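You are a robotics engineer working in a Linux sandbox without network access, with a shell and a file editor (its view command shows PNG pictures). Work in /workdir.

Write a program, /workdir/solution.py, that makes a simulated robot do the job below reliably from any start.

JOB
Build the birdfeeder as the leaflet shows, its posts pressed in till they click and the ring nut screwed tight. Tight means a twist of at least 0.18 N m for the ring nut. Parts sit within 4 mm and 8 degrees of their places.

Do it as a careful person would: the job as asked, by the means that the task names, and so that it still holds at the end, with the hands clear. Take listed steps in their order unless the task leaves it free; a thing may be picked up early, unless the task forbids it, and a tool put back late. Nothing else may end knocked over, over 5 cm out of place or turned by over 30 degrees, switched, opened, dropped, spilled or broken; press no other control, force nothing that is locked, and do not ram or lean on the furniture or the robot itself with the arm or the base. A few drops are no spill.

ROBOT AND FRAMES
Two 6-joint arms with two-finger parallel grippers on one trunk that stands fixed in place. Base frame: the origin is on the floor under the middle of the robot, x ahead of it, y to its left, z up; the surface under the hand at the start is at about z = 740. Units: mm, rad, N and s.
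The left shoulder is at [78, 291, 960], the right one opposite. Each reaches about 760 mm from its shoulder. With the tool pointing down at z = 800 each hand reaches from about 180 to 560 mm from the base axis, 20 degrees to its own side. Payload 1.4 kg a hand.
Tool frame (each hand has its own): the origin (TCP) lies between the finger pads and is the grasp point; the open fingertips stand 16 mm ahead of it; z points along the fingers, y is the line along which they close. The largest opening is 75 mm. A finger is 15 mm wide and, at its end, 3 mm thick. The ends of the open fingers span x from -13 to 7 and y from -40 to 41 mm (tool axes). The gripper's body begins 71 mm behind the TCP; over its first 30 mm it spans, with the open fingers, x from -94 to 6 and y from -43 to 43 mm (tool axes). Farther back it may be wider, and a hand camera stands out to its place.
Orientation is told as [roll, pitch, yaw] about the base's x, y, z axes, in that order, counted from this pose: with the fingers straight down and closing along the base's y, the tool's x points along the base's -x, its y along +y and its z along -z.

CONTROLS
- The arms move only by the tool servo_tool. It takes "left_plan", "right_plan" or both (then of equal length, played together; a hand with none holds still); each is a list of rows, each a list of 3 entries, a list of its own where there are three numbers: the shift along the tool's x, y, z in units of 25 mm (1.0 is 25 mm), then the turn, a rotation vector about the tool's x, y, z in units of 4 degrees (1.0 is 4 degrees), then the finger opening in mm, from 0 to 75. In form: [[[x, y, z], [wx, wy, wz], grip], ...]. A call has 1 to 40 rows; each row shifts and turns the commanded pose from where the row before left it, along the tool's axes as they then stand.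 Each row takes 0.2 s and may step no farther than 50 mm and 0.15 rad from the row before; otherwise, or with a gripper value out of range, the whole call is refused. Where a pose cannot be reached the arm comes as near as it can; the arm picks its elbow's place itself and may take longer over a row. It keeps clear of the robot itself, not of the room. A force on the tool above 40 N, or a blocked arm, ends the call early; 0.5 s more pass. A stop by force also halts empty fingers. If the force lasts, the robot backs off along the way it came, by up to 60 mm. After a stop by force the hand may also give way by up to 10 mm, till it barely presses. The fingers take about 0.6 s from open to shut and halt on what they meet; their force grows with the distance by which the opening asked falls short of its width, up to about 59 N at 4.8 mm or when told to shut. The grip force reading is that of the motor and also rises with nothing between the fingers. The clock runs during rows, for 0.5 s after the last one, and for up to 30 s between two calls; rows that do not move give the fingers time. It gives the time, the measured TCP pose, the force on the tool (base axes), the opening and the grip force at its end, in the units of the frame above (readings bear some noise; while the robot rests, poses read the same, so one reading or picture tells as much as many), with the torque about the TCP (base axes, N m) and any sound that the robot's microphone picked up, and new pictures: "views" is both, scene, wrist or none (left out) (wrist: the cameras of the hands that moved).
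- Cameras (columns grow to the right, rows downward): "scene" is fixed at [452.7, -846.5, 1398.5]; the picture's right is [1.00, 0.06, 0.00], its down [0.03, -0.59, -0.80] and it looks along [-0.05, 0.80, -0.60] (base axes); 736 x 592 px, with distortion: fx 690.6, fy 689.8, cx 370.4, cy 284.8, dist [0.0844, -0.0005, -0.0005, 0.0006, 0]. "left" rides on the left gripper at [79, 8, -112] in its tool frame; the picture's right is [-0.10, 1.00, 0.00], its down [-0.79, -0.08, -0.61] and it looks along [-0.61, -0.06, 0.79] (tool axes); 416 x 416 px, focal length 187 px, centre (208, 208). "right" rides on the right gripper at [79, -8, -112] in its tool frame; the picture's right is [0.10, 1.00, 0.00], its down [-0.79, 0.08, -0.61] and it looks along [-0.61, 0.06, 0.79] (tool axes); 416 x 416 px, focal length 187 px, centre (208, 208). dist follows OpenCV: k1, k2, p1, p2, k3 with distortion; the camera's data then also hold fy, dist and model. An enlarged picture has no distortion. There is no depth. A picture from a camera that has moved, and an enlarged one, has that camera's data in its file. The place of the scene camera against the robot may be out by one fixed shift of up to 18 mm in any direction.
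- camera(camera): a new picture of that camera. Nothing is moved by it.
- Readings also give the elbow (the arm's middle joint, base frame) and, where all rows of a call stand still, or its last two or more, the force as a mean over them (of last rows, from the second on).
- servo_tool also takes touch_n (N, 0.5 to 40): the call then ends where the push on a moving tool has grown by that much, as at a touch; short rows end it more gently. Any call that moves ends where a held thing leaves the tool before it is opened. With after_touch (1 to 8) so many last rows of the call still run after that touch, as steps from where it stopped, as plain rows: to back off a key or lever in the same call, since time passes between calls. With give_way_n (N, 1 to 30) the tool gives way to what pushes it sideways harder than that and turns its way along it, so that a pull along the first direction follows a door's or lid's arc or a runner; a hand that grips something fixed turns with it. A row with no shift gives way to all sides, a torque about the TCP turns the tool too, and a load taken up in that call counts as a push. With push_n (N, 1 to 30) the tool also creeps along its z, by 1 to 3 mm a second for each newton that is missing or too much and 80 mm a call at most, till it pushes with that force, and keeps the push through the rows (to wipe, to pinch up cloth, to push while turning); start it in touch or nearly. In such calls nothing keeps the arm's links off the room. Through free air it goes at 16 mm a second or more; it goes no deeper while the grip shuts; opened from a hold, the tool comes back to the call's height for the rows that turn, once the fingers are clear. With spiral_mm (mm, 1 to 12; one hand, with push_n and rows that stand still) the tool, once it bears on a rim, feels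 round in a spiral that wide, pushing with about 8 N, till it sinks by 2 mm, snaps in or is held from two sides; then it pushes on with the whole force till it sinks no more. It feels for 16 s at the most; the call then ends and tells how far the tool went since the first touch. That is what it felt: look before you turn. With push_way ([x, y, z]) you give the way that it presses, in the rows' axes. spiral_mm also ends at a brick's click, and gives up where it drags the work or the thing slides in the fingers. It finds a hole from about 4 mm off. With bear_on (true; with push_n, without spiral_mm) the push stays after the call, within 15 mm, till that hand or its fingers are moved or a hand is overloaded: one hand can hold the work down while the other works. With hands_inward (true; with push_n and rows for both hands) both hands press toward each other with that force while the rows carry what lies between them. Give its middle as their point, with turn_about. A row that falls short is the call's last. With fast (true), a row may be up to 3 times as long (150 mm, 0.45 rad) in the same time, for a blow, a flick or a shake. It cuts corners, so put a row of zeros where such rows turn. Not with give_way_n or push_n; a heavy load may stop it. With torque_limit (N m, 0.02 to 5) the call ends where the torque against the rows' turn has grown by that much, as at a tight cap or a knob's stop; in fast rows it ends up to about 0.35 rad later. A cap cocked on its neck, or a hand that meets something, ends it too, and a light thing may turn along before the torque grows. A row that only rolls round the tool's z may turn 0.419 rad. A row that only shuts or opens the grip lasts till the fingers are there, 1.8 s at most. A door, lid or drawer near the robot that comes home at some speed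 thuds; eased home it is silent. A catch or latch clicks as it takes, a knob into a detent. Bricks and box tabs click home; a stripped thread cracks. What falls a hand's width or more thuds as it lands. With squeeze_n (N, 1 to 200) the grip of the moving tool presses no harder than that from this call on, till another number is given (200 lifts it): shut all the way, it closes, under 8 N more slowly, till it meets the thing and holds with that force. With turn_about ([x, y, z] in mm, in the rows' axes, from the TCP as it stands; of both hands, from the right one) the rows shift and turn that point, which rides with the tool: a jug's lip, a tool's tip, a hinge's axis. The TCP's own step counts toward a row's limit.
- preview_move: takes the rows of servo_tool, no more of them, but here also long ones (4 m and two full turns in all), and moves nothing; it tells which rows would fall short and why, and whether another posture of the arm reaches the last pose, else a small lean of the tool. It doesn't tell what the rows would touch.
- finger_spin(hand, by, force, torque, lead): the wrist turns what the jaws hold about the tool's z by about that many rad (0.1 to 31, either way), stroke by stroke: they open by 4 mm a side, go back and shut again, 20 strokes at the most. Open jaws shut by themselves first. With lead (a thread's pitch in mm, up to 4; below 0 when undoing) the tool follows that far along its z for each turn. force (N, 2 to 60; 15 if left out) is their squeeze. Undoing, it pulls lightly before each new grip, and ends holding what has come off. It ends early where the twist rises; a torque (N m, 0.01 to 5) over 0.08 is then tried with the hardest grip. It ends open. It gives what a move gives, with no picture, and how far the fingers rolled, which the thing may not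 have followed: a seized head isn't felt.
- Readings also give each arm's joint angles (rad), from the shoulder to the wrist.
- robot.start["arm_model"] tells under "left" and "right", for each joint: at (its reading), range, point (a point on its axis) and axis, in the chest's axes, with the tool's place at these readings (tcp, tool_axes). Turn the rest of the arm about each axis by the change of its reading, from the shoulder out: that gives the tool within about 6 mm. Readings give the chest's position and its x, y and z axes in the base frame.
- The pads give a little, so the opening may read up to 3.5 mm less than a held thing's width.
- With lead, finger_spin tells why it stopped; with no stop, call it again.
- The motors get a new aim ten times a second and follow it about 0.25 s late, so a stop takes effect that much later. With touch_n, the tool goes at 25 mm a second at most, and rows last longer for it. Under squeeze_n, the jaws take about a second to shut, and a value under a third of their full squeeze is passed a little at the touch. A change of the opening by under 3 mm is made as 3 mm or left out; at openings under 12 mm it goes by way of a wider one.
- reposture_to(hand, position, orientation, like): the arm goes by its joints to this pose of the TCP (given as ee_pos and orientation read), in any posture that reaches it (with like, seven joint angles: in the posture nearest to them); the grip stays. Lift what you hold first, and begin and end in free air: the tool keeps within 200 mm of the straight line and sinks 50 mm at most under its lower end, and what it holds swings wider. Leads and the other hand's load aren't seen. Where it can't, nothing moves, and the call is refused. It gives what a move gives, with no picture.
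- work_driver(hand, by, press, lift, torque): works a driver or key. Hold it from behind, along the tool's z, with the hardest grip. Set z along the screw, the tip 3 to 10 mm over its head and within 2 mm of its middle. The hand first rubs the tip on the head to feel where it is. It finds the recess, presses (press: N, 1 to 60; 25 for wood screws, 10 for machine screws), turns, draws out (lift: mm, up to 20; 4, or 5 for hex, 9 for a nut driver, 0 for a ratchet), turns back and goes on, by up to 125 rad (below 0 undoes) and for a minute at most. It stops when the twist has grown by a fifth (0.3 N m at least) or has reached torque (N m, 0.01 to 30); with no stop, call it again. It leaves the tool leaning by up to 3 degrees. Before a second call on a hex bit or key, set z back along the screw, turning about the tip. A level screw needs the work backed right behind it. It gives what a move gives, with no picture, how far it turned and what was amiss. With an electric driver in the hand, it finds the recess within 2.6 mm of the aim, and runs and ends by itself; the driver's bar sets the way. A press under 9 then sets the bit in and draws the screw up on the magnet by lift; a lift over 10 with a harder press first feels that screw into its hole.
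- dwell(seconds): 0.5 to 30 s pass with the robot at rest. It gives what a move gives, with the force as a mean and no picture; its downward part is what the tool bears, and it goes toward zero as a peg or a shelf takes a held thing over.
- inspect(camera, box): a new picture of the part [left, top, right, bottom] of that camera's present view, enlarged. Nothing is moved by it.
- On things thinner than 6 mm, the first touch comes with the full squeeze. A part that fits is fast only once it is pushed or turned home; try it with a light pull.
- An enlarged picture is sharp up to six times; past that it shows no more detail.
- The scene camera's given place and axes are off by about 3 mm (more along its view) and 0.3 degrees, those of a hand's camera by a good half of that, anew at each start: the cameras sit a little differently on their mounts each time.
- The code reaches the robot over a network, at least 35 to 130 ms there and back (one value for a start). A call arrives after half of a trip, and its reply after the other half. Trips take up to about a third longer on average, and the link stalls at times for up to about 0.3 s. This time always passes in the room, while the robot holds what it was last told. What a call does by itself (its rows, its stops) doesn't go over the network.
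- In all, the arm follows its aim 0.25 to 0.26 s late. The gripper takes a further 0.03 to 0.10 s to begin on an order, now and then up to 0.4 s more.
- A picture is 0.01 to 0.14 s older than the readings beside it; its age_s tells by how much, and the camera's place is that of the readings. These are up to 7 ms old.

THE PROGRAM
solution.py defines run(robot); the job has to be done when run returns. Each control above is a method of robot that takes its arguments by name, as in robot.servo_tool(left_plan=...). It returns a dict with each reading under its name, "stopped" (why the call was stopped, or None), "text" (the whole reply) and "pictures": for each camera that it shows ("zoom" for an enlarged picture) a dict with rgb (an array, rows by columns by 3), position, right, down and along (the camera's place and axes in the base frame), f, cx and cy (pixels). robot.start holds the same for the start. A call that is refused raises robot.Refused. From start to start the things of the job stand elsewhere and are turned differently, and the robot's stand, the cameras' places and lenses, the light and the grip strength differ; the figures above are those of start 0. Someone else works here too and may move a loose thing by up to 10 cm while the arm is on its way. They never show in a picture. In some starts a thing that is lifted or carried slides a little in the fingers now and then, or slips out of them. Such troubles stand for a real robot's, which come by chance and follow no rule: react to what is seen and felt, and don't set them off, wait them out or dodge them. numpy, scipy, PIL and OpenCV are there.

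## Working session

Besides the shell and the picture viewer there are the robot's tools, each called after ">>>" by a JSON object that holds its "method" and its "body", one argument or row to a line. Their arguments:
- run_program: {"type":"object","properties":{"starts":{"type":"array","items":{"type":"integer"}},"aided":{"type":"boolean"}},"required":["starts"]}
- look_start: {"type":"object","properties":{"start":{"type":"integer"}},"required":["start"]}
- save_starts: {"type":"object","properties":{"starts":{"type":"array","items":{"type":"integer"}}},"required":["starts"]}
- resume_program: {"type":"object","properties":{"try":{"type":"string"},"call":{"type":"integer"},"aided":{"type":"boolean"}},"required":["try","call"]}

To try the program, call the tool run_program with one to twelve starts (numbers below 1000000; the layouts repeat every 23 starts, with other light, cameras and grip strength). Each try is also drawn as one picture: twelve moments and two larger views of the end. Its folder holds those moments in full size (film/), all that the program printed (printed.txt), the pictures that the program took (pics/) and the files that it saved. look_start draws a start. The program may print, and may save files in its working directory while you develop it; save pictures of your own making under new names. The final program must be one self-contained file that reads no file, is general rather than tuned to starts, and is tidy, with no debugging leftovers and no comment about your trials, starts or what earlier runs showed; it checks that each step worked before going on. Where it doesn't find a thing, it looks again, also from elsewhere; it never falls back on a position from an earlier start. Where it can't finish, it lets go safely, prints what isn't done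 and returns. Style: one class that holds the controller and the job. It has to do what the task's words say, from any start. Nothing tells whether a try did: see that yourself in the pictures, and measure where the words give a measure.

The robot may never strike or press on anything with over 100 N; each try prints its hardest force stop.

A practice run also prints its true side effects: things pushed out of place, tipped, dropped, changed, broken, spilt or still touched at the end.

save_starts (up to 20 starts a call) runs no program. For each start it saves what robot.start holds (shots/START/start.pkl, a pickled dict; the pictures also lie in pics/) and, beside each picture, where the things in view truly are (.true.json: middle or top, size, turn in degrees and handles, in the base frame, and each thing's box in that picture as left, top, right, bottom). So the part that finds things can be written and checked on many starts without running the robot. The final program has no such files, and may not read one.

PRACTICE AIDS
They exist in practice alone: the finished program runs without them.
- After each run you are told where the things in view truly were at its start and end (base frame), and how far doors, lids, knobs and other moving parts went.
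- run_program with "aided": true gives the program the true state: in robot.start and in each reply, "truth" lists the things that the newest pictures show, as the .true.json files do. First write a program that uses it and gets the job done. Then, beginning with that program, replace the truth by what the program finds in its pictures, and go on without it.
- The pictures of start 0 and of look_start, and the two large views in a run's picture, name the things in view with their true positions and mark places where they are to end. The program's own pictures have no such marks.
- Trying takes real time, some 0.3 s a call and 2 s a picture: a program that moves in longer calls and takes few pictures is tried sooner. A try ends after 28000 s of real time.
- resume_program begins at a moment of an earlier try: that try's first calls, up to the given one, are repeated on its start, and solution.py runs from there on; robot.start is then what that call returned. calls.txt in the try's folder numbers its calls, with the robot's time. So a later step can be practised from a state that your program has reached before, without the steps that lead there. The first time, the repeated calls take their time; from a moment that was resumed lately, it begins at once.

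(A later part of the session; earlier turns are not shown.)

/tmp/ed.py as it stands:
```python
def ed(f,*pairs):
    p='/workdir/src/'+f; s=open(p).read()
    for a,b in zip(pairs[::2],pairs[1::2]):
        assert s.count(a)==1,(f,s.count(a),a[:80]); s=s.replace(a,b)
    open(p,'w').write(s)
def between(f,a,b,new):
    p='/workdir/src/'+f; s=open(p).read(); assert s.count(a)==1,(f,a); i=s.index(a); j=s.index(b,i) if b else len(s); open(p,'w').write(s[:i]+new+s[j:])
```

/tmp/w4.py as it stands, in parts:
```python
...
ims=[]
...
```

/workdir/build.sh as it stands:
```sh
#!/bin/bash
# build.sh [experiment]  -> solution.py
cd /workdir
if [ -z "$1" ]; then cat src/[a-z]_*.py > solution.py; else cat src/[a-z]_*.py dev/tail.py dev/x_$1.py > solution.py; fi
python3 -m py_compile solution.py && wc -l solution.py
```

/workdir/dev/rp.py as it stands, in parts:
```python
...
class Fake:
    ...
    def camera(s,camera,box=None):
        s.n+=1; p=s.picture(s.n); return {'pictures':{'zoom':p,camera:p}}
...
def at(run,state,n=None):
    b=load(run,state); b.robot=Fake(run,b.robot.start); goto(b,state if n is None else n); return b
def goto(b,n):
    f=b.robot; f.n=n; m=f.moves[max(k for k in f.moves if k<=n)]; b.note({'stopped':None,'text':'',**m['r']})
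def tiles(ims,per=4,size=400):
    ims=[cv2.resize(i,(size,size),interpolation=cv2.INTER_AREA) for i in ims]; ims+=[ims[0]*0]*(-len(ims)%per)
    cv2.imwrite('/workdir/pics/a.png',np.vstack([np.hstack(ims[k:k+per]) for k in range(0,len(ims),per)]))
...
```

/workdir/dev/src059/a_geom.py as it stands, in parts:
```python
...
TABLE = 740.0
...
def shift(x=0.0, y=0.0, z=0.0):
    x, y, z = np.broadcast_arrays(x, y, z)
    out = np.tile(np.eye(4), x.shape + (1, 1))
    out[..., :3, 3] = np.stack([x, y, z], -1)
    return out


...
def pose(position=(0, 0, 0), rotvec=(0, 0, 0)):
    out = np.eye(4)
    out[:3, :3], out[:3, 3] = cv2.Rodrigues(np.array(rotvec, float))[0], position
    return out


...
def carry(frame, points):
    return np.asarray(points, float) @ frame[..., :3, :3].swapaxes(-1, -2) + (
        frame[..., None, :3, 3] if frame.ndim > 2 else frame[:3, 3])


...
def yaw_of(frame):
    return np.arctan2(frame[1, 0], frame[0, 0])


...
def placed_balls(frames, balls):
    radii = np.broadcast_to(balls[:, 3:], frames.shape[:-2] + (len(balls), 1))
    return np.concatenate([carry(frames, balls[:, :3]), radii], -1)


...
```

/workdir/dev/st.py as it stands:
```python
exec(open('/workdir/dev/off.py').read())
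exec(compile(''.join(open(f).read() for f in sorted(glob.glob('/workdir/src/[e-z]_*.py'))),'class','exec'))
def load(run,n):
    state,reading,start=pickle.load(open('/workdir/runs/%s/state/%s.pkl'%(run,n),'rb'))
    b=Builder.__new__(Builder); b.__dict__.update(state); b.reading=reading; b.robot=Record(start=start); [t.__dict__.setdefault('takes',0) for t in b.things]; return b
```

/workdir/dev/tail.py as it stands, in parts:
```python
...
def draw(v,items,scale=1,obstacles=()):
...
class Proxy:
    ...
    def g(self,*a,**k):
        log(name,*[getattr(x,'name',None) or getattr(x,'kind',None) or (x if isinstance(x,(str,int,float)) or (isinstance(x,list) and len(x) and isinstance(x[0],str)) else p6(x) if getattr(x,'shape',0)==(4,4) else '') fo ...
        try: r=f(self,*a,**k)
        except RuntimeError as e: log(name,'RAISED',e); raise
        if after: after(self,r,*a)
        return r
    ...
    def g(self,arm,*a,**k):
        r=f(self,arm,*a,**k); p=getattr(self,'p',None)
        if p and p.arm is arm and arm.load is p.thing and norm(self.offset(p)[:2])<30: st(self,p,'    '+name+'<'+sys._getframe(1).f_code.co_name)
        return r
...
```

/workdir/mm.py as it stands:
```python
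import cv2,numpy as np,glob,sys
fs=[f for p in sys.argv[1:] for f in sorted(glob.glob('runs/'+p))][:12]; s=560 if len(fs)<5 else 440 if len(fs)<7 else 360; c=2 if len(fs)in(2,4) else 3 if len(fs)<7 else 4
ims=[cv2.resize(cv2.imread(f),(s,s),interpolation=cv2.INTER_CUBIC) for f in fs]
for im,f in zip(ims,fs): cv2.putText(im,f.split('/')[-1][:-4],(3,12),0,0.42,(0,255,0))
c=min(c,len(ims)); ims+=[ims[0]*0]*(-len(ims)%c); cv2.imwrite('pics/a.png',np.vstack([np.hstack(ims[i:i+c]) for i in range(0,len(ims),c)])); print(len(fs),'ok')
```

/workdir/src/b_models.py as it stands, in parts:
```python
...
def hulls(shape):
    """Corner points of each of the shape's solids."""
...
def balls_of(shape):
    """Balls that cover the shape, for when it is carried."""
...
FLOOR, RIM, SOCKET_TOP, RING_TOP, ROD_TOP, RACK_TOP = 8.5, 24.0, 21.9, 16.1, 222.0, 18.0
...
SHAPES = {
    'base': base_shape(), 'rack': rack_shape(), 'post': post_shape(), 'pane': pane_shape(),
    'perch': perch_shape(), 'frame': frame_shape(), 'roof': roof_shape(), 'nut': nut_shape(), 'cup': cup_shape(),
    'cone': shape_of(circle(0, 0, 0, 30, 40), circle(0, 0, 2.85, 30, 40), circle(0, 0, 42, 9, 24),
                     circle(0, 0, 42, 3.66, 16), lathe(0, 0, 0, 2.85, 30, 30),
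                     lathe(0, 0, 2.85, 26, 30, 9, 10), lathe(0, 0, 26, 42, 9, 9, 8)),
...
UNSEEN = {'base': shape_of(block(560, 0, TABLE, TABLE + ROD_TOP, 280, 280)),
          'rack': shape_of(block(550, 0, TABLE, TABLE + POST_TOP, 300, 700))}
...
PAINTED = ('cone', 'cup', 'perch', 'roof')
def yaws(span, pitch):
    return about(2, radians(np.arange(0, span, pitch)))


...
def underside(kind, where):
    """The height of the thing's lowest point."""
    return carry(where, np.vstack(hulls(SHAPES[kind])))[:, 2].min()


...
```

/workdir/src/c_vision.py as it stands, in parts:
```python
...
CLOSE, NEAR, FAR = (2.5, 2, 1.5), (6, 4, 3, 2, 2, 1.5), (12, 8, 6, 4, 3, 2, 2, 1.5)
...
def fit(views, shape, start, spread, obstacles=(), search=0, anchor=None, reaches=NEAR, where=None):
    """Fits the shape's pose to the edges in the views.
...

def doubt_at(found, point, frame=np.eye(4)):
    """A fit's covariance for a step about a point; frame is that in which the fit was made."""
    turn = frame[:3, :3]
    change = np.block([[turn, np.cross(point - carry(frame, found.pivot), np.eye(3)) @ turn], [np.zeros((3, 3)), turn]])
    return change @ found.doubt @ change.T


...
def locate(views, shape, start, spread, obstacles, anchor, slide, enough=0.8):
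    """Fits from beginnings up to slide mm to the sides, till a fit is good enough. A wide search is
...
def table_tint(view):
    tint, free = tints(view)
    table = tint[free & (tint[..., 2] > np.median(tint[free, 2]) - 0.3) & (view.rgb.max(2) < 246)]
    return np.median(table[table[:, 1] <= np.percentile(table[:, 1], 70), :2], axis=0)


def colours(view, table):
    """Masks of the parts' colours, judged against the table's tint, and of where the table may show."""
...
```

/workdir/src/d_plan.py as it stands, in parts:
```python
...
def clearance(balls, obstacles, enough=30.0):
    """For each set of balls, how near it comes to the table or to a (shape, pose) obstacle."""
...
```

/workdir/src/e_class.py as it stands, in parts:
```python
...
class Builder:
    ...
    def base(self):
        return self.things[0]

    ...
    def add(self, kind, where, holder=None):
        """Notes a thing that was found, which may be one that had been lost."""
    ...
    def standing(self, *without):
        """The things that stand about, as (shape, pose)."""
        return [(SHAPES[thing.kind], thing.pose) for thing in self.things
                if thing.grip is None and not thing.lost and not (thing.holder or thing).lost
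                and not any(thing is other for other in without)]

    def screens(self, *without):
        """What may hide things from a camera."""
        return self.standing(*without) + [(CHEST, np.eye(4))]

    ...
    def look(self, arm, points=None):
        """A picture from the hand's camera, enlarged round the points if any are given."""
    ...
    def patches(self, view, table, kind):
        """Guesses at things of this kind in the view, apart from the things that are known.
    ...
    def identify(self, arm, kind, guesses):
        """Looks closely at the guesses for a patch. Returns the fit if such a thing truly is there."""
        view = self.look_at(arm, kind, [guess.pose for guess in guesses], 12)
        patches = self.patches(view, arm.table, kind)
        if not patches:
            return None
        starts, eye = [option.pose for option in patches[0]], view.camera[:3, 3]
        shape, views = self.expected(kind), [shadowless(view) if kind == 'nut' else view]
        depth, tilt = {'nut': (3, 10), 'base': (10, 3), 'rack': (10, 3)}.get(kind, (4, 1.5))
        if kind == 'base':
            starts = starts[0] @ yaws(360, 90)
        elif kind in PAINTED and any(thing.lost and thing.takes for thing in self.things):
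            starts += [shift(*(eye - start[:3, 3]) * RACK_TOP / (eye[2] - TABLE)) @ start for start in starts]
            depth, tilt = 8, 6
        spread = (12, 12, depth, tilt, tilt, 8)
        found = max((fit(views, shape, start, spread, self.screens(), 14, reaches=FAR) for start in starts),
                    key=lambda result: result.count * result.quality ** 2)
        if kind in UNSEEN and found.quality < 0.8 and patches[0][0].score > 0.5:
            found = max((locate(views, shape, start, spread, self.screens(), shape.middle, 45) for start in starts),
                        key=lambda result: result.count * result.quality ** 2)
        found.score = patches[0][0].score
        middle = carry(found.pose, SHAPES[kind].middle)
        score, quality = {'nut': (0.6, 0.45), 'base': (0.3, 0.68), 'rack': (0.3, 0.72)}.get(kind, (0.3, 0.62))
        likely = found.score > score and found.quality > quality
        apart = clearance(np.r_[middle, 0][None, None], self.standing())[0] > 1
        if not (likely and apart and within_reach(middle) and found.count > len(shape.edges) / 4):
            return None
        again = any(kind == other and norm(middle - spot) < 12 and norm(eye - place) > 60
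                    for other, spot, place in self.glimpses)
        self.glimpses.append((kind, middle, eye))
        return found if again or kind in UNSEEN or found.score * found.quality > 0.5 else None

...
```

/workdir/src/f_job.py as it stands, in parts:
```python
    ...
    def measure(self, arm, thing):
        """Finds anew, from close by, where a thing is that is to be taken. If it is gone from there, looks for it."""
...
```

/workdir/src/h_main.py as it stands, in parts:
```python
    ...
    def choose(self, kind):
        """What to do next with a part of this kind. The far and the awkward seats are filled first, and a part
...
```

```bash
cd /workdir; cut -c1-170 runs/061_start27/log.txt | grep -v "CHECKP\|measure_load\|-> None\|step<\|fit_feeder\|  seen" | head -64
```

```text
[896 1332s 3w] resumed 059_start27 896 1332.8 [array([0.7, 0.8, 1.3]), array([ 29.9, -18.5,  19.5])]
[896 1332s 3w] install perch
[896 1332s 3w] redirect   perch
[896 1332s 3w]   -> True
[896 1332s 3w] line_up 
[896 1332s 3w] line_up 
[897 1335s 7w] line_up RAISED the perch has left the hand
[897 1335s 7w] line_up RAISED the perch has left the hand
[897 1335s 7w] install RAISED the perch has left the hand
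[899 1335s 9w] TROUBLE the perch has left the hand []
[899 1335s 9w] install perch
[899 1335s 9w] find_base left
[901 1338s 19w]   fit find_base base q0.75 756 [-1.55  3.05 -0.24 -0.06 -0.17  0.37]
[901 1338s 19w] search ['base', 'rack', 'perch'] 
[904 1347s 38w] scan left ['perch']
[906 1347s 41w]   identify perch no s0.61/0.54 q0.00 0 [ 264.8 -238.8  743.1  -65.9  -65.9   71.4]
[907 1347s 42w]   identify perch no s0.59/0.75 q0.55 53 [441.2 232.6 754.5  -1.2   1.1  14.4]
[908 1351s 44w] scan left ['perch']
[910 1351s 47w]   identify perch OK s0.44/0.69 q0.80 65 [461.5 241.4 742.2   2.7  -0.8  14.7]
[910 1351s 47w] plan   perch
[910 1351s 47w]   plan left v5.8 [461.52 241.36] 14/0/0 -> [  -0. -107.] -81/-1/-2 rel 0.0 grip [40.76  0.36 43.98]
[910 1351s 47w] take 
[910 1351s 47w] grasp 
[912 1357s 52w]   fit measure perch q1.00 70 [-7.35 -4.01  0.26 -1.89 -1.77 -0.18]
[915 1359s 54w]   fit measure perch q1.00 70 [ 2.55 -1.02  0.9  -0.71 -0.49 -0.13]
[920 1363s 61w]   held 11.2 [ 0.13  0.   -0.24 -0.   -0.    0.  ]
[922 1366s 67w] line_up 
[922 1366s 67w] line_up 
[924 1375s 85w] line_up RAISED the base was not where it had been
[924 1375s 85w] line_up RAISED the base was not where it had been
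[924 1375s 85w] install RAISED the base was not where it had been
[926 1375s 88w] TROUBLE the base was not where it had been []
[927 1379s 91w] install perch
[927 1379s 91w] find_base right
[930 1385s 108w]   fit locate base q0.36 240 [ 0.77  0.18  0.09  0.25 -0.3  -0.29]
[930 1385s 108w]   fit find_base base q0.36 241 [ 56.59 -39.36   0.83   0.3   -0.79 -14.46]
[934 1402s 143w]   fit locate base q0.70 840 [ 0.19  0.05 -0.18  0.02 -0.04  0.01]
[934 1402s 143w]   fit find_base base q0.70 842 [ 28.17 -13.96  -0.58   0.09  -0.14   6.15]
[934 1402s 143w] redirect   perch
[934 1402s 143w]   -> True
[934 1402s 143w] line_up 
[934 1402s 143w] line_up 
[938 1422s 173w] watch  
[941 1428s 183w]   eye [-214.42 -272.87  291.48] 49/39/0
[946 1432s 194w]   offset [-0.72  2.03 24.47]
[946 1432s 194w] enter 
[950 1435s 200w]     glide<enter [-0.34  2.08 10.25] rot [-0.59 -0.18 -0.03] F [0.2, 0.1, 1.4] lag [-1.34 -2.09 -0.76] w 10.8
[950 1435s 200w] lower 
[951 1436s 203w]     glide<lower [-0.14  1.71 -0.06] rot [-0.59 -0.18 -0.03] F [1.3, -0.4, 4.4] lag [-1.04 -1.82 -2.68] w 10.8
[951 1436s 203w] let_go 
[954 1440s 211w] confirm 
[955 1440s 212w]   fit confirm perch q1.00 70 [-0.42  0.3  -0.78  0.03  0.08  0.04]
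[955 1440s 212w]   fit confirm perch q1.00 71 [-1.76 -0.6   1.3  -1.1   2.49  0.04]
[955 1440s 212w] install frame
[955 1440s 212w] search ['base', 'rack', 'frame'] 
[955 1440s 212w] plan   frame
[955 1440s 212w]   plan left v9.9 [329.59 553.25] 43/45/0 -> [0. 0.] -75/45/0 rel 0.0 grip [-20.28 -44.5   17.26]
[955 1440s 212w] take 
[957 1444s 216w] grasp 
[959 1452s 225w]   fit measure frame q1.00 251 [ 0.15 -0.81 -1.49  0.13  0.27 -0.11]
[962 1454s 228w]   fit measure frame q0.99 242 [ 0.48 -0.54 -2.06  0.06  0.04 -0.1 ]
[966 1458s 232w]   held 27.7 [0.26 0.   0.04 0.   0.   0.  ]
[968 1460s 235w] line_up 
[968 1460s 235w] line_up 
```

View /workdir/runs/061_start27/film.png

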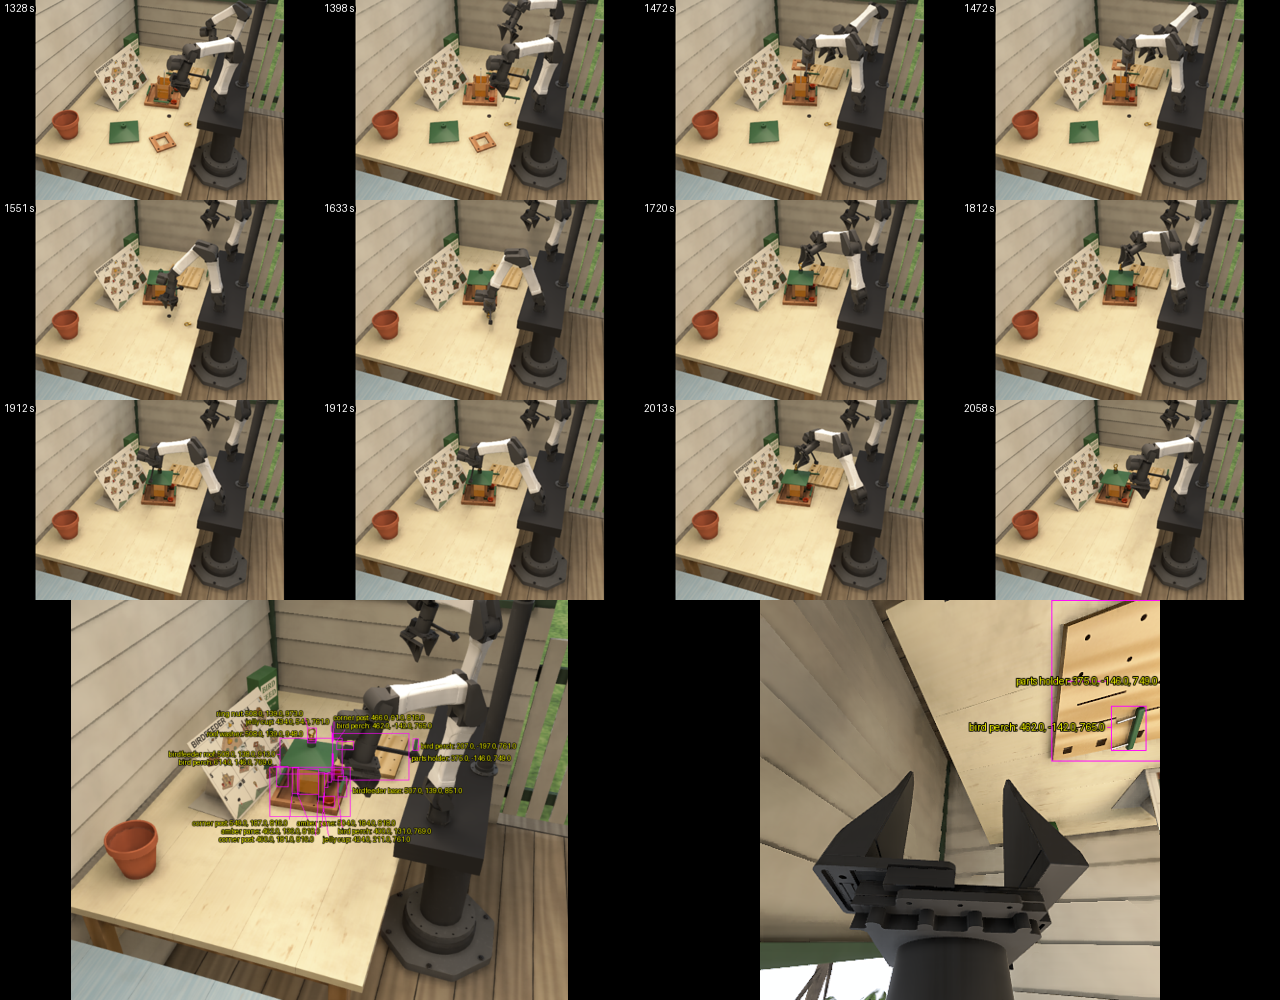

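```bash
cd /workdir; ls runs/061_start27/v | head -14; python3 mm.py '061_start27/v/0901*jpg' '061_start27/v/0907*jpg' '061_start27/v/0910*jpg' '061_start27/v/0924*jpg' '061_start27/v/0930_find*jpg' '061_start27/v/0934_find*jpg'; python3 - <<'E'
exec(open('/workdir/dev/rp.py').read())
for r,n in (('059_start27',896),('061_start27',897),('061_start27',955)):
    b=load(r,n); print(b.base.pose[:3,3],np.degrees(yaw_of(b.base.pose)),[(t.pose[:3,3].round(),t.holder is b.base) for t in b.things if t.kind=='perch'])
E
```

```text
0901_find_base_base_0.jpg
0901_find_base_base_0.pkl
0906_id_perch_0.jpg
0906_id_perch_0.pkl
0907_id_perch_0.jpg
0907_id_perch_0.pkl
0910_id_perch_0.jpg
0910_id_perch_0.pkl
0912_measure_perch_0.jpg
0912_measure_perch_0.pkl
0915_measure_perch_0.jpg
0915_measure_perch_0.pkl
0924_fit_feeder_base_0.jpg
0924_fit_feeder_base_0.pkl
6 ok
[450.58 141.85 739.42] -82.26578973590442 [(array([557., 156., 748.]), True), (array([ 206., -194.,  739.]), False), (array([436., 248., 748.]), True), (array([465.,  36., 748.]), True)]
[450.58 141.85 739.42] -82.26578973590442 [(array([557., 156., 748.]), True), (array([ 206., -194.,  739.]), False), (array([436., 248., 748.]), True), (array([465.,  36., 748.]), True)]
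[475.61 129.93 739.72] -75.87980725450696 [(array([579., 156., 749.]), True), (array([372., 104., 748.]), True), (array([449., 234., 748.]), True), (array([502.,  26., 749.]), True)]
```

View /workdir/pics/a.png

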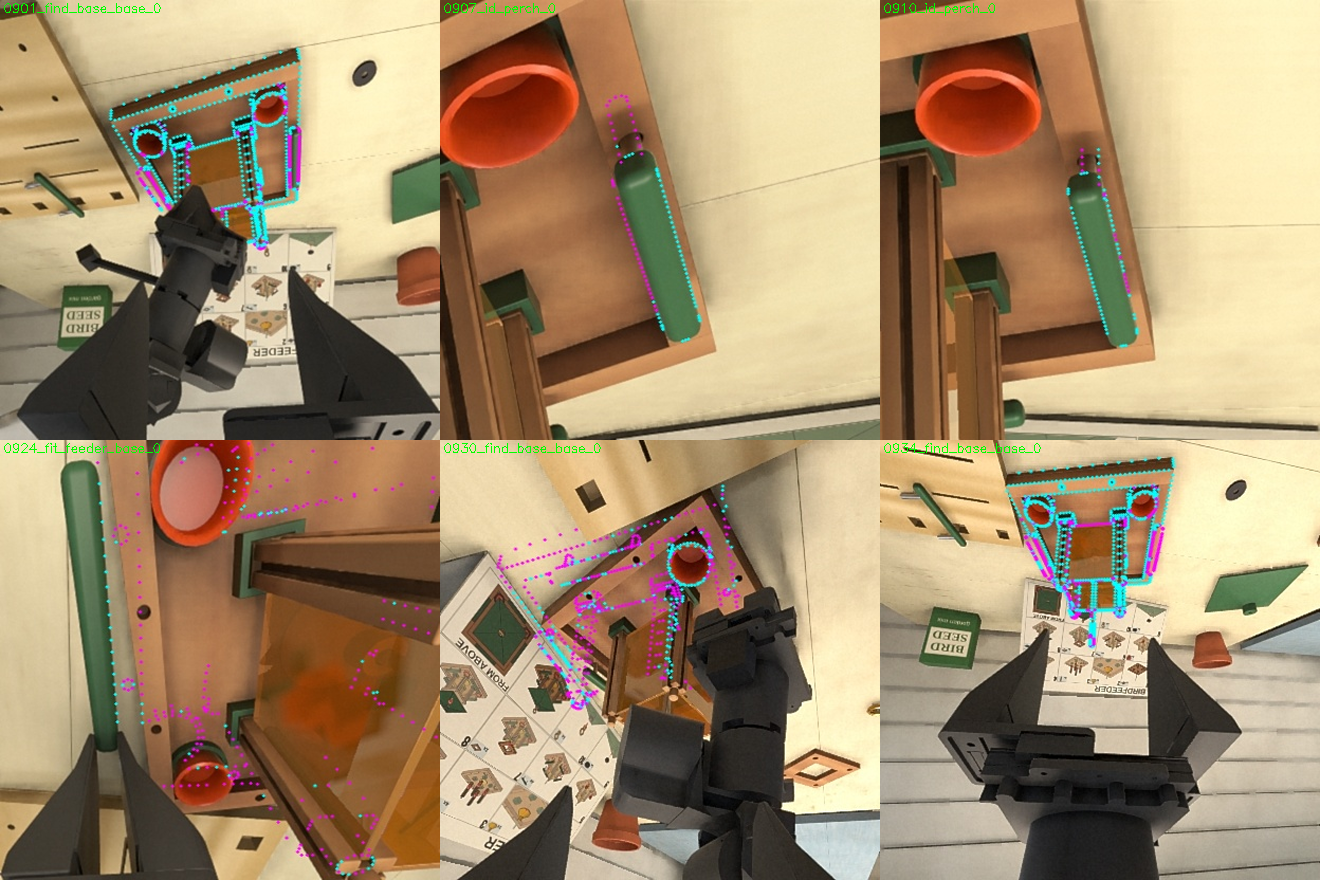

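```bash
cd /workdir; cat > /tmp/t8.py <<'E'
exec(open('/workdir/dev/rp.py').read())
b=at('059_start27',896); L,R=b.arms
t=R.load; t.lost=True; t.grip=R.load=None
goto(b,900); v=b.look(L); L.table=table_tint(v)
pats=b.patches(v,L.table,'perch')
print([[(round(o.score,2),o.pose[:2,3].round()) for o in p] for p in pats[:2]])
f=b.identify(L,'perch',pats[0]); print(f and (f.quality,f.count,f.score,carry(f.pose,SHAPES['perch'].middle),f.pose[2,2],underside('perch',f.pose)))
if f:
    b.add('perch',f.pose); t0=time.time(); p=b.choose('perch'); print(p.arm.name,p.relay,p.value,p.grip[:3,3],time.time()-t0)
    for n in (905,908):
        goto(b,n-1); b.measure(R,t); print(carry(t.pose,SHAPES['perch'].middle),t.pose[2,2],underside('perch',t.pose))
b=at('061_start27',897); L,R=b.arms
t=R.load; t.lost=True; t.grip=R.load=None
goto(b,904); v=b.look(L); L.table=table_tint(v)
pats=b.patches(v,L.table,'perch')
print([[(round(o.score,2),o.pose[:2,3].round()) for o in p] for p in pats[:4]], v.camera[:3,3])
m,fr=colours(v,L.table); tiles([v.rgb[...,::-1],np.dstack([m['perch']*255]*3).astype(np.uint8)],2,500)
E
python3 /tmp/t8.py
```

```text
[[(0.96, array([ 816., -280.])), (0.94, array([ 923., -358.])), (0.94, array([ 853., -346.]))], [(0.4, array([762.,  37.])), (0.39, array([762., 109.])), (0.34, array([700., 100.]))]]
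(np.float64(0.7528089887640449), np.int64(67), 0.7805173993110657, array([376.29, -16.71, 774.87]), np.float64(0.9972742156520521), np.float64(751.2235473977328))
right False 11.489648509618636 [-2.02 -0.23 45.63] 0.21515154838562012Traceback (most recent call last):
  File "/tmp/t8.py", line 11, in <module>
    goto(b,n-1); b.measure(R,t); print(carry(t.pose,SHAPES['perch'].middle),t.pose[2,2],underside('perch',t.pose))
                 ~~~~~~~~~^^^^^
  File "class", line 465, in measure
  File "class", line 390, in refind
  File "class", line 312, in scan
  File "class", line 215, in look
  File "<string>", line 20, in camera
  File "<string>", line 16, in picture
KeyError: 906
```

View /workdir/pics/a.png

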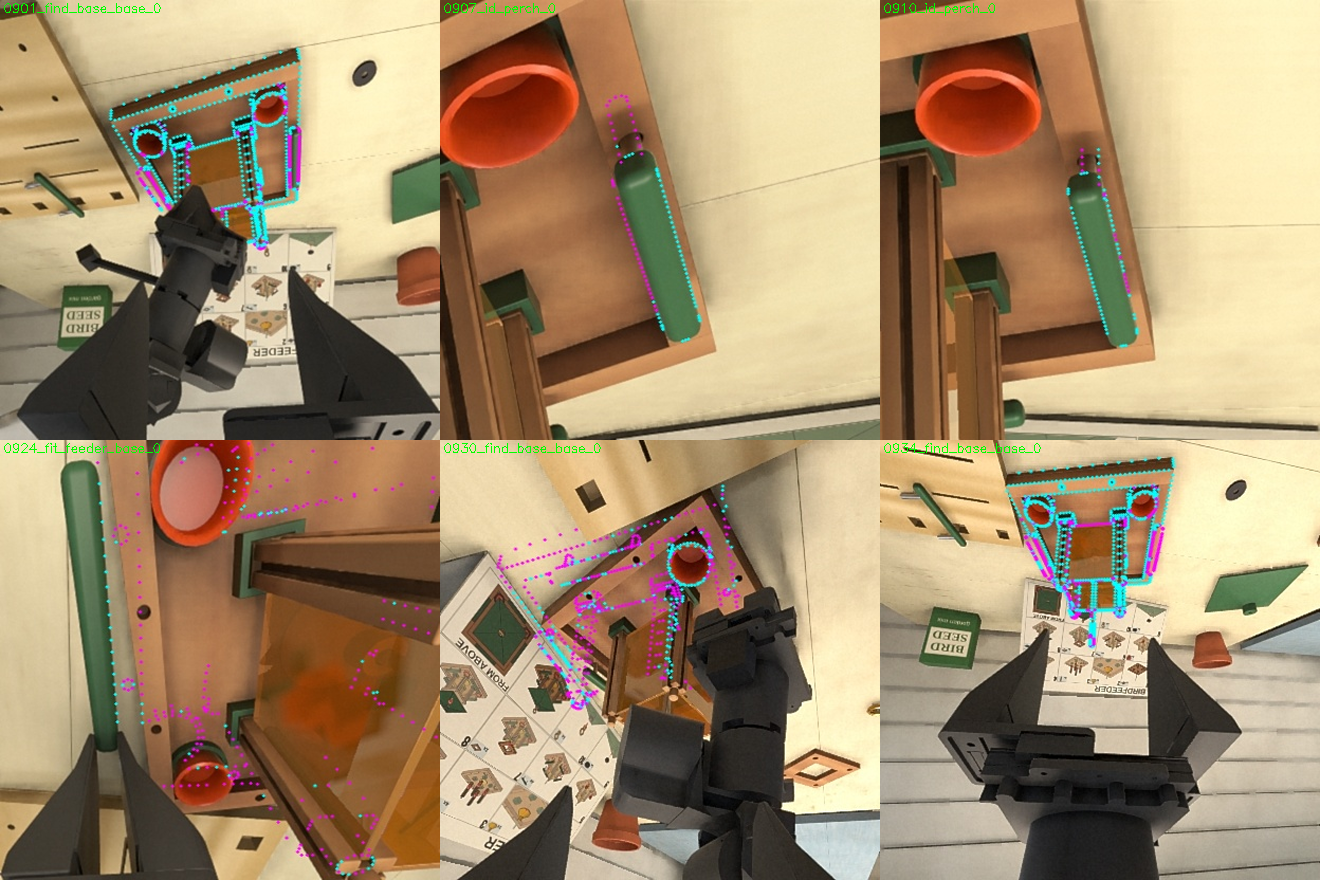

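```bash
cd /workdir; cat > /tmp/t8.py <<'E'
exec(open('/workdir/dev/rp.py').read())
b=at('059_start27',896); L,R=b.arms
t=R.load; t.lost=True; t.grip=R.load=None
goto(b,900); v=b.look(L); L.table=table_tint(v)
v=b.look(L); pats=b.patches(v,L.table,'perch'); eye=v.camera[:3,3]; ims=[]
for o in pats[0]:
  for lift in (0,18):
    s=shift(*(eye-o.pose[:3,3])*lift/(eye[2]-TABLE))@o.pose
    f=fit([v],SHAPES['perch'],s,(12,12,8,6,6,8),b.screens(),14,reaches=FAR)
    print(round(o.score,2),lift,o.pose[:3,2],'q%.2f'%f.quality,f.count,f.seen,f.pose[:3,2],round(underside('perch',f.pose),1))
    ims.append(draw(v,[(SHAPES['perch'],f.pose)],2,b.screens()))
tiles(ims,3,400)
E
python3 /tmp/t8.py
```

```text
0.78 0 [0.94 0.34 0.08] q0.00 0 0 [0.94 0.34 0.08] 739.9
0.78 18 [0.94 0.34 0.08] q0.39 47 122 [ 0.94  0.33 -0.04] 758.9
0.77 0 [-0.94 -0.34  0.08] q0.00 0 0 [-0.94 -0.34  0.08] 739.9
0.77 18 [-0.94 -0.34  0.08] q0.59 73 123 [-0.94 -0.34  0.01] 758.4
0.62 0 [0. 0. 1.] q0.74 64 87 [ 0.06 -0.02  1.  ] 739.2
0.62 18 [0. 0. 1.] q0.75 67 89 [ 0.   -0.07  1.  ] 751.2
```

View /workdir/pics/a.png

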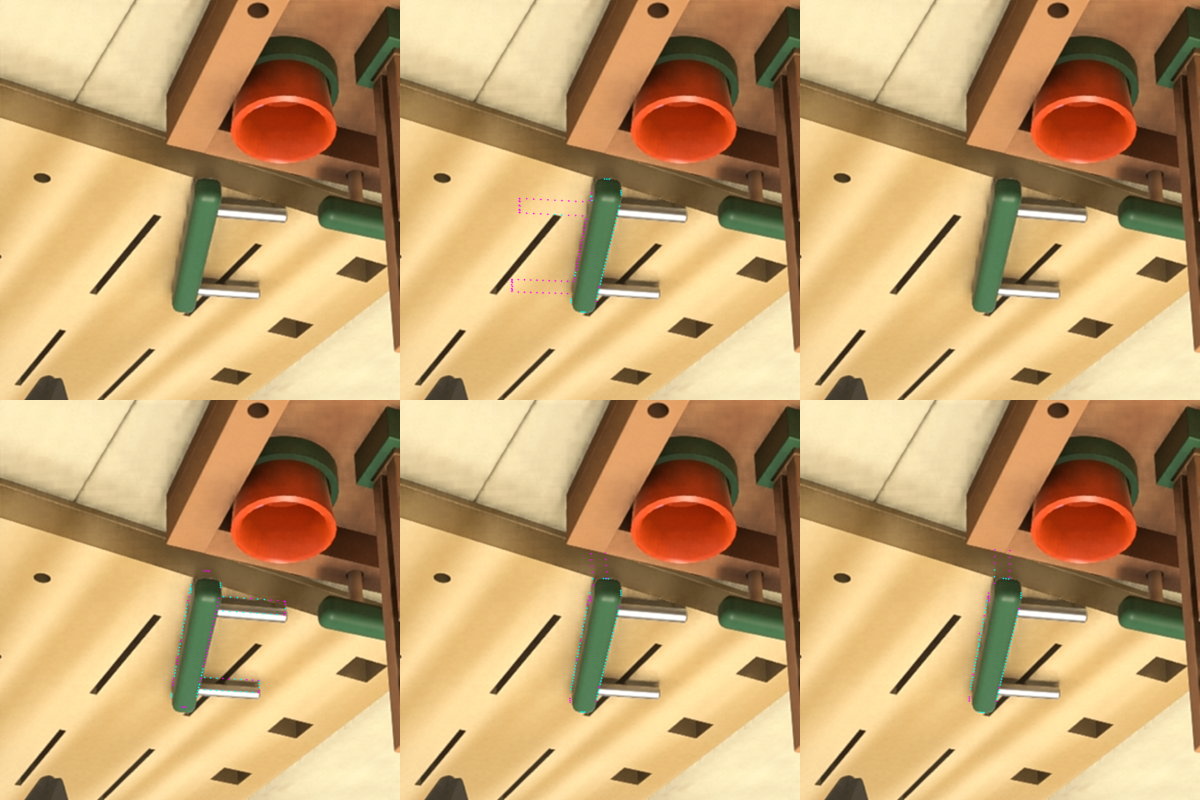

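```bash
cd /workdir; grep -n "def identify" -A32 src/e_class.py | sed -n 6,26p; cat > /tmp/e.py <<'E'
exec(open('/workdir/dev/ed.py').read())
between('e_class.py',"        depth, tilt = {'nut': (3, 10), 'base'","        found.score = patches","""        dropped = kind in PAINTED and any(thing.lost and thing.takes for thing in self.things)
        depth, tilt = {'nut': (3, 10), 'base': (10, 3), 'rack': (10, 3)}.get(kind, (8, 6) if dropped else (4, 1.5))
        if kind == 'base':
            starts = starts[0] @ yaws(360, 90)
        elif dropped:
            starts += [shift(*(eye - carry(start, shape.middle)) * RACK_TOP / (eye[2] - TABLE)) @ start for start in starts]
        spread = (12, 12, depth, tilt, tilt, 8)
        found = max((fit(views, shape, start, spread, self.screens(), 14, reaches=FAR) for start in starts), key=proof)
        if (dropped or kind in UNSEEN) and found.quality < 0.8 and patches[0][0].score > 0.5:
            found = max((locate(views, shape, start, spread, self.screens(), shape.middle, 12 if dropped else 45)
                         for start in starts), key=proof)
""")
ed('c_vision.py','''def doubt_at(''','''def proof(found):
    return found.count * found.quality ** 2


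def doubt_at(''')
E
python3 /tmp/e.py; cat > /tmp/t8.py <<'E'
exec(open('/workdir/dev/rp.py').read())
b=at('059_start27',896); L,R=b.arms
t=R.load; t.lost=True; t.grip=R.load=None
goto(b,900); v=b.look(L); L.table=table_tint(v)
pats=b.patches(v,L.table,'perch')
f=b.identify(L,'perch',pats[0]); print(f and (f.quality,f.count,f.score,carry(f.pose,SHAPES['perch'].middle),f.pose[2,2],underside('perch',f.pose)))
if f:
    b.add('perch',f.pose); t0=time.time(); p=b.choose('perch'); print(p.arm.name,p.relay,p.value,p.grip[:3,3],time.time()-t0)
    for n in (905,908):
        goto(b,n-1); b.measure(R,t); print(carry(t.pose,SHAPES['perch'].middle),t.pose[2,2],underside('perch',t.pose))
b=at('061_start27',897); L,R=b.arms
t=R.load; t.lost=True; t.grip=R.load=None
goto(b,904); v=b.look(L); L.table=table_tint(v)
pats=b.patches(v,L.table,'perch')
print([[(round(o.score,2),o.pose[:2,3].round()) for o in p[:1]] for p in pats[:8]], v.camera[:3,3])
m,fr=colours(v,L.table); tiles([v.rgb[...,::-1],np.dstack([m['perch']*255]*3).astype(np.uint8)],2,500)
E
python3 /tmp/t8.py
```

```text
283-            return None
284-        starts, eye = [option.pose for option in patches[0]], view.camera[:3, 3]
285-        shape, views = self.expected(kind), [shadowless(view) if kind == 'nut' else view]
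286-        depth, tilt = {'nut': (3, 10), 'base': (10, 3), 'rack': (10, 3)}.get(kind, (4, 1.5))
287-        if kind == 'base':
288-            starts = starts[0] @ yaws(360, 90)
289-        elif kind in PAINTED and any(thing.lost and thing.takes for thing in self.things):
290-            starts += [shift(*(eye - start[:3, 3]) * RACK_TOP / (eye[2] - TABLE)) @ start for start in starts]
291-            depth, tilt = 8, 6
292-        spread = (12, 12, depth, tilt, tilt, 8)
293-        found = max((fit(views, shape, start, spread, self.screens(), 14, reaches=FAR) for start in starts),
294-                    key=lambda result: result.count * result.quality ** 2)
295-        if kind in UNSEEN and found.quality < 0.8 and patches[0][0].score > 0.5:
296-            found = max((locate(views, shape, start, spread, self.screens(), shape.middle, 45) for start in starts),
297-                        key=lambda result: result.count * result.quality ** 2)
298-        found.score = patches[0][0].score
299-        middle = carry(found.pose, SHAPES[kind].middle)
300-        score, quality = {'nut': (0.6, 0.45), 'base': (0.3, 0.68), 'rack': (0.3, 0.72)}.get(kind, (0.3, 0.62))
301-        likely = found.score > score and found.quality > quality
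302-        apart = clearance(np.r_[middle, 0][None, None], self.standing())[0] > 1
303-        if not (likely and apart and within_reach(middle) and found.count > len(shape.edges) / 4):
(np.float64(0.7090909090909091), np.int64(78), 0.7805173993110657, array([407.1 , -47.19, 764.87]), np.float64(0.2056153782213705), np.float64(753.0779590198028))Traceback (most recent call last):
  File "/tmp/t8.py", line 8, in <module>
    b.add('perch',f.pose); t0=time.time(); p=b.choose('perch'); print(p.arm.name,p.relay,p.value,p.grip[:3,3],time.time()-t0)
                                             ~~~~~~~~^^^^^^^^^
  File "class", line 1013, in choose
RuntimeError: the perch cannot be brought to its place
```

```bash
cd /workdir; cat > /tmp/e.py <<'E'
exec(open('/workdir/dev/ed.py').read())
ed('e_class.py',"(8, 6) if dropped else (4, 1.5)","(4, 1.5)")
E
python3 /tmp/e.py; python3 /tmp/t8.py
```

```text
(np.float64(0.7901234567901234), np.int64(64), 0.7805173993110657, array([389.12, -47.15, 763.76]), np.float64(0.9999817789401757), np.float64(742.5140440939879))
right False 11.98210298361927 [-2.64  0.03 45.48] 0.18100810050964355
[391.62 -50.26 759.46] 0.9999717741481086 738.3837554652985
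[397.32 -57.25 760.07] 0.9999177889903015 738.9177501677717
[[(0.7, array([ 885., -319.]))], [(0.61, array([ 263., -237.]))], [(0.42, array([510., 211.]))], [(0.41, array([ 917., -638.]))], [(0.32, array([ 482., -114.]))]] [  70.43  153.   1036.08]
```

```bash
cd /workdir; cat > /tmp/t9.py <<'E'
exec(open('/workdir/dev/rp.py').read())
b=at('059_start27',896); L,R=b.arms
t=R.load; t.lost=True; t.grip=R.load=None
goto(b,900); v=b.look(L); L.table=table_tint(v)
v=b.look(L); pats=b.patches(v,L.table,'perch'); eye=v.camera[:3,3]; ims=[]; sh=SHAPES['perch']
o=pats[0][1]; s=shift(*(eye-carry(o.pose,sh.middle))*18/(eye[2]-TABLE))@o.pose
print(carry(s,sh.middle),np.degrees(yaw_of(s)))
for sp,sl in (((12,12,4,1.5,1.5,8),12),((12,12,8,6,6,8),12),((12,12,4,3,3,8),20),((12,12,4,3,3,12),31)):
    f=locate([v],sh,s,sp,b.screens(),sh.middle,sl); print('q%.2f'%f.quality,f.count,f.seen,carry(f.pose,sh.middle),np.degrees(yaw_of(f.pose)),f.pose[2,:3]); ims.append(draw(v,[(sh,f.pose)],3,b.screens())[400:1150,400:1150])
for n in (905,908):
    goto(b,n-1); w=b.look(R); g=locate([w],sh,f.pose,(12,12,6,4,4,8),b.screens(),sh.middle,15); print(n,'q%.2f'%g.quality,g.count,g.seen,carry(g.pose,sh.middle),np.degrees(yaw_of(g.pose)),g.pose[2,:3]); ims.append(draw(w,[(sh,g.pose)],2,b.screens()))
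tiles(ims,3,450)
E
python3 /tmp/t9.py
```

```text
[409.5  -48.37 762.5 ] 110.0
q0.58 71 123 [408.09 -46.52 763.85] 109.55302367331177 [ 0.   -1.    0.08]
q0.71 78 110 [407.1  -47.19 764.87] 110.83921200070093 [ 0.13 -0.97  0.21]
q0.63 78 123 [407.41 -45.33 763.94] 109.69258372175672 [-0.   -1.    0.04]
q0.67 82 123 [406.09 -42.88 766.76] 109.07758360672607 [-0.03 -1.    0.03]
905 q0.70 86 122 [407.25 -39.85 763.  ] 109.61301609486556 [ 0.01 -1.    0.01]
908 q0.81 83 103 [409.4  -46.04 761.85] 109.81760252689841 [-0.03 -1.    0.01]
```

View /workdir/pics/a.png

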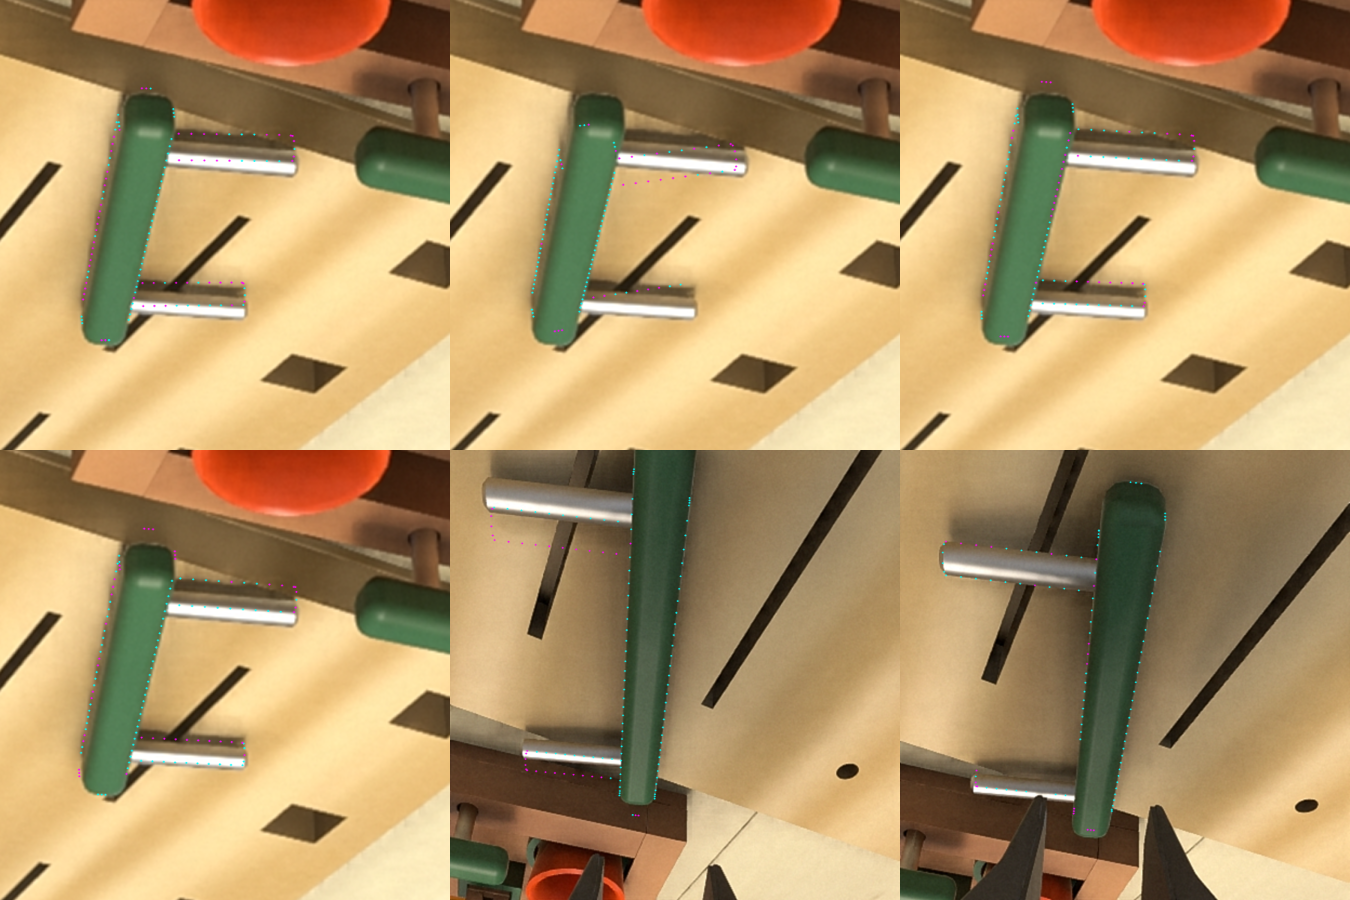

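```bash
cd /workdir; cat > /tmp/e.py <<'E'
exec(open('/workdir/dev/ed.py').read())
ed('c_vision.py','''def proof(found):
    return found.count * found.quality ** 2


''','')
ed('e_class.py','''        spread = (12, 12, depth, tilt, tilt, 8)
        found = max((fit(''','''
        def proof(result):
            corners = np.pad(carry(result.pose, np.vstack(hulls(shape))), ((0, 0), (0, 1)))
            sunk = dropped and clearance(corners, self.standing()) < -5
            return 0 if sunk else result.count * result.quality ** 2

        spread = (12, 12, depth, tilt, tilt, 8)
        found = max((fit(''',".get(kind, (4, 1.5))",".get(kind, (4, 3 if dropped else 1.5))",
"found.quality > quality\n","found.quality > quality - 0.06 * dropped and proof(found)\n",
"found.score * found.quality > 0.5 else","found.score * found.quality > 0.5 - 0.06 * dropped else")
E
python3 /tmp/e.py; python3 /tmp/t8.py
```

```text
(np.float64(0.7777777777777778), np.int64(63), 0.7805173993110657, array([388.85, -46.52, 763.42]), np.float64(0.9997802627209845), np.float64(741.6507591847957))
left False 12.396627673699522 [ 1.28  0.08 45.08] 0.17640423774719238
[395.6  -51.04 760.42] 0.9998518521674297 739.0958304483407
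[395.92 -53.5  758.73] 0.9994890735343954 736.5683856058251
[[(0.7, array([ 885., -319.]))], [(0.61, array([ 263., -237.]))], [(0.42, array([510., 211.]))], [(0.41, array([ 917., -638.]))], [(0.32, array([ 482., -114.]))]] [  70.43  153.   1036.08]
```

```bash
cd /workdir; cat > /tmp/e.py <<'E'
exec(open('/workdir/dev/ed.py').read())
ed('e_class.py','''            corners = np.pad(carry(result.pose, np.vstack(hulls(shape))), ((0, 0), (0, 1)))
            sunk = dropped and clearance(corners, self.standing()) < -5
''','''            sunk = dropped and clearance(placed_balls(result.pose, balls_of(shape) * (1, 1, 1, 0)), self.standing()) < -5
''')
E
python3 /tmp/e.py; python3 /tmp/t8.py
```

```text
(np.float64(0.7415730337078652), np.int64(66), 0.7805173993110657, array([375.75, -15.73, 775.56]), np.float64(0.9972744925484899), np.float64(751.8835324403053))
right False 11.703169703091731 [-2.01 -0.21 45.63] 0.2601149082183838Traceback (most recent call last):
  File "/tmp/t8.py", line 10, in <module>
    goto(b,n-1); b.measure(R,t); print(carry(t.pose,SHAPES['perch'].middle),t.pose[2,2],underside('perch',t.pose))
                 ~~~~~~~~~^^^^^
  File "class", line 469, in measure
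  File "class", line 394, in refind
  File "class", line 316, in scan
  File "class", line 215, in look
  File "<string>", line 20, in camera
  File "<string>", line 16, in picture
KeyError: 906
```

```bash
cd /workdir; cat > /tmp/e.py <<'E'
exec(open('/workdir/dev/ed.py').read())
ed('e_class.py','''(eye[2] - TABLE)) @ start for start in starts]''','''(eye[2] - TABLE)) @ start
                       for start in starts if kind != 'perch' or start[2, 2] < 0.7]''')
E
python3 /tmp/e.py; python3 /tmp/t8.py
```

```text
(np.float64(0.6260162601626016), np.int64(77), 0.7805173993110657, array([407.42, -45.34, 763.93]), np.float64(0.038498051112252185), np.float64(758.4028147911584))
right True 23.197785448690905 [ 11.37 -12.25  36.48] 0.8347499370574951
[409.3  -45.66 763.65] 0.009070140695397143 757.6604284851667
[409.44 -45.88 762.94] 0.01769186431801256 757.1356580999147
[[(0.7, array([ 885., -319.]))], [(0.61, array([ 263., -237.]))], [(0.42, array([510., 211.]))], [(0.41, array([ 917., -638.]))], [(0.32, array([ 482., -114.]))]] [  70.43  153.   1036.08]
```

```bash
cd /workdir; ./build.sh job; cp -r src dev/src062
```

```text
2311 solution.py
```

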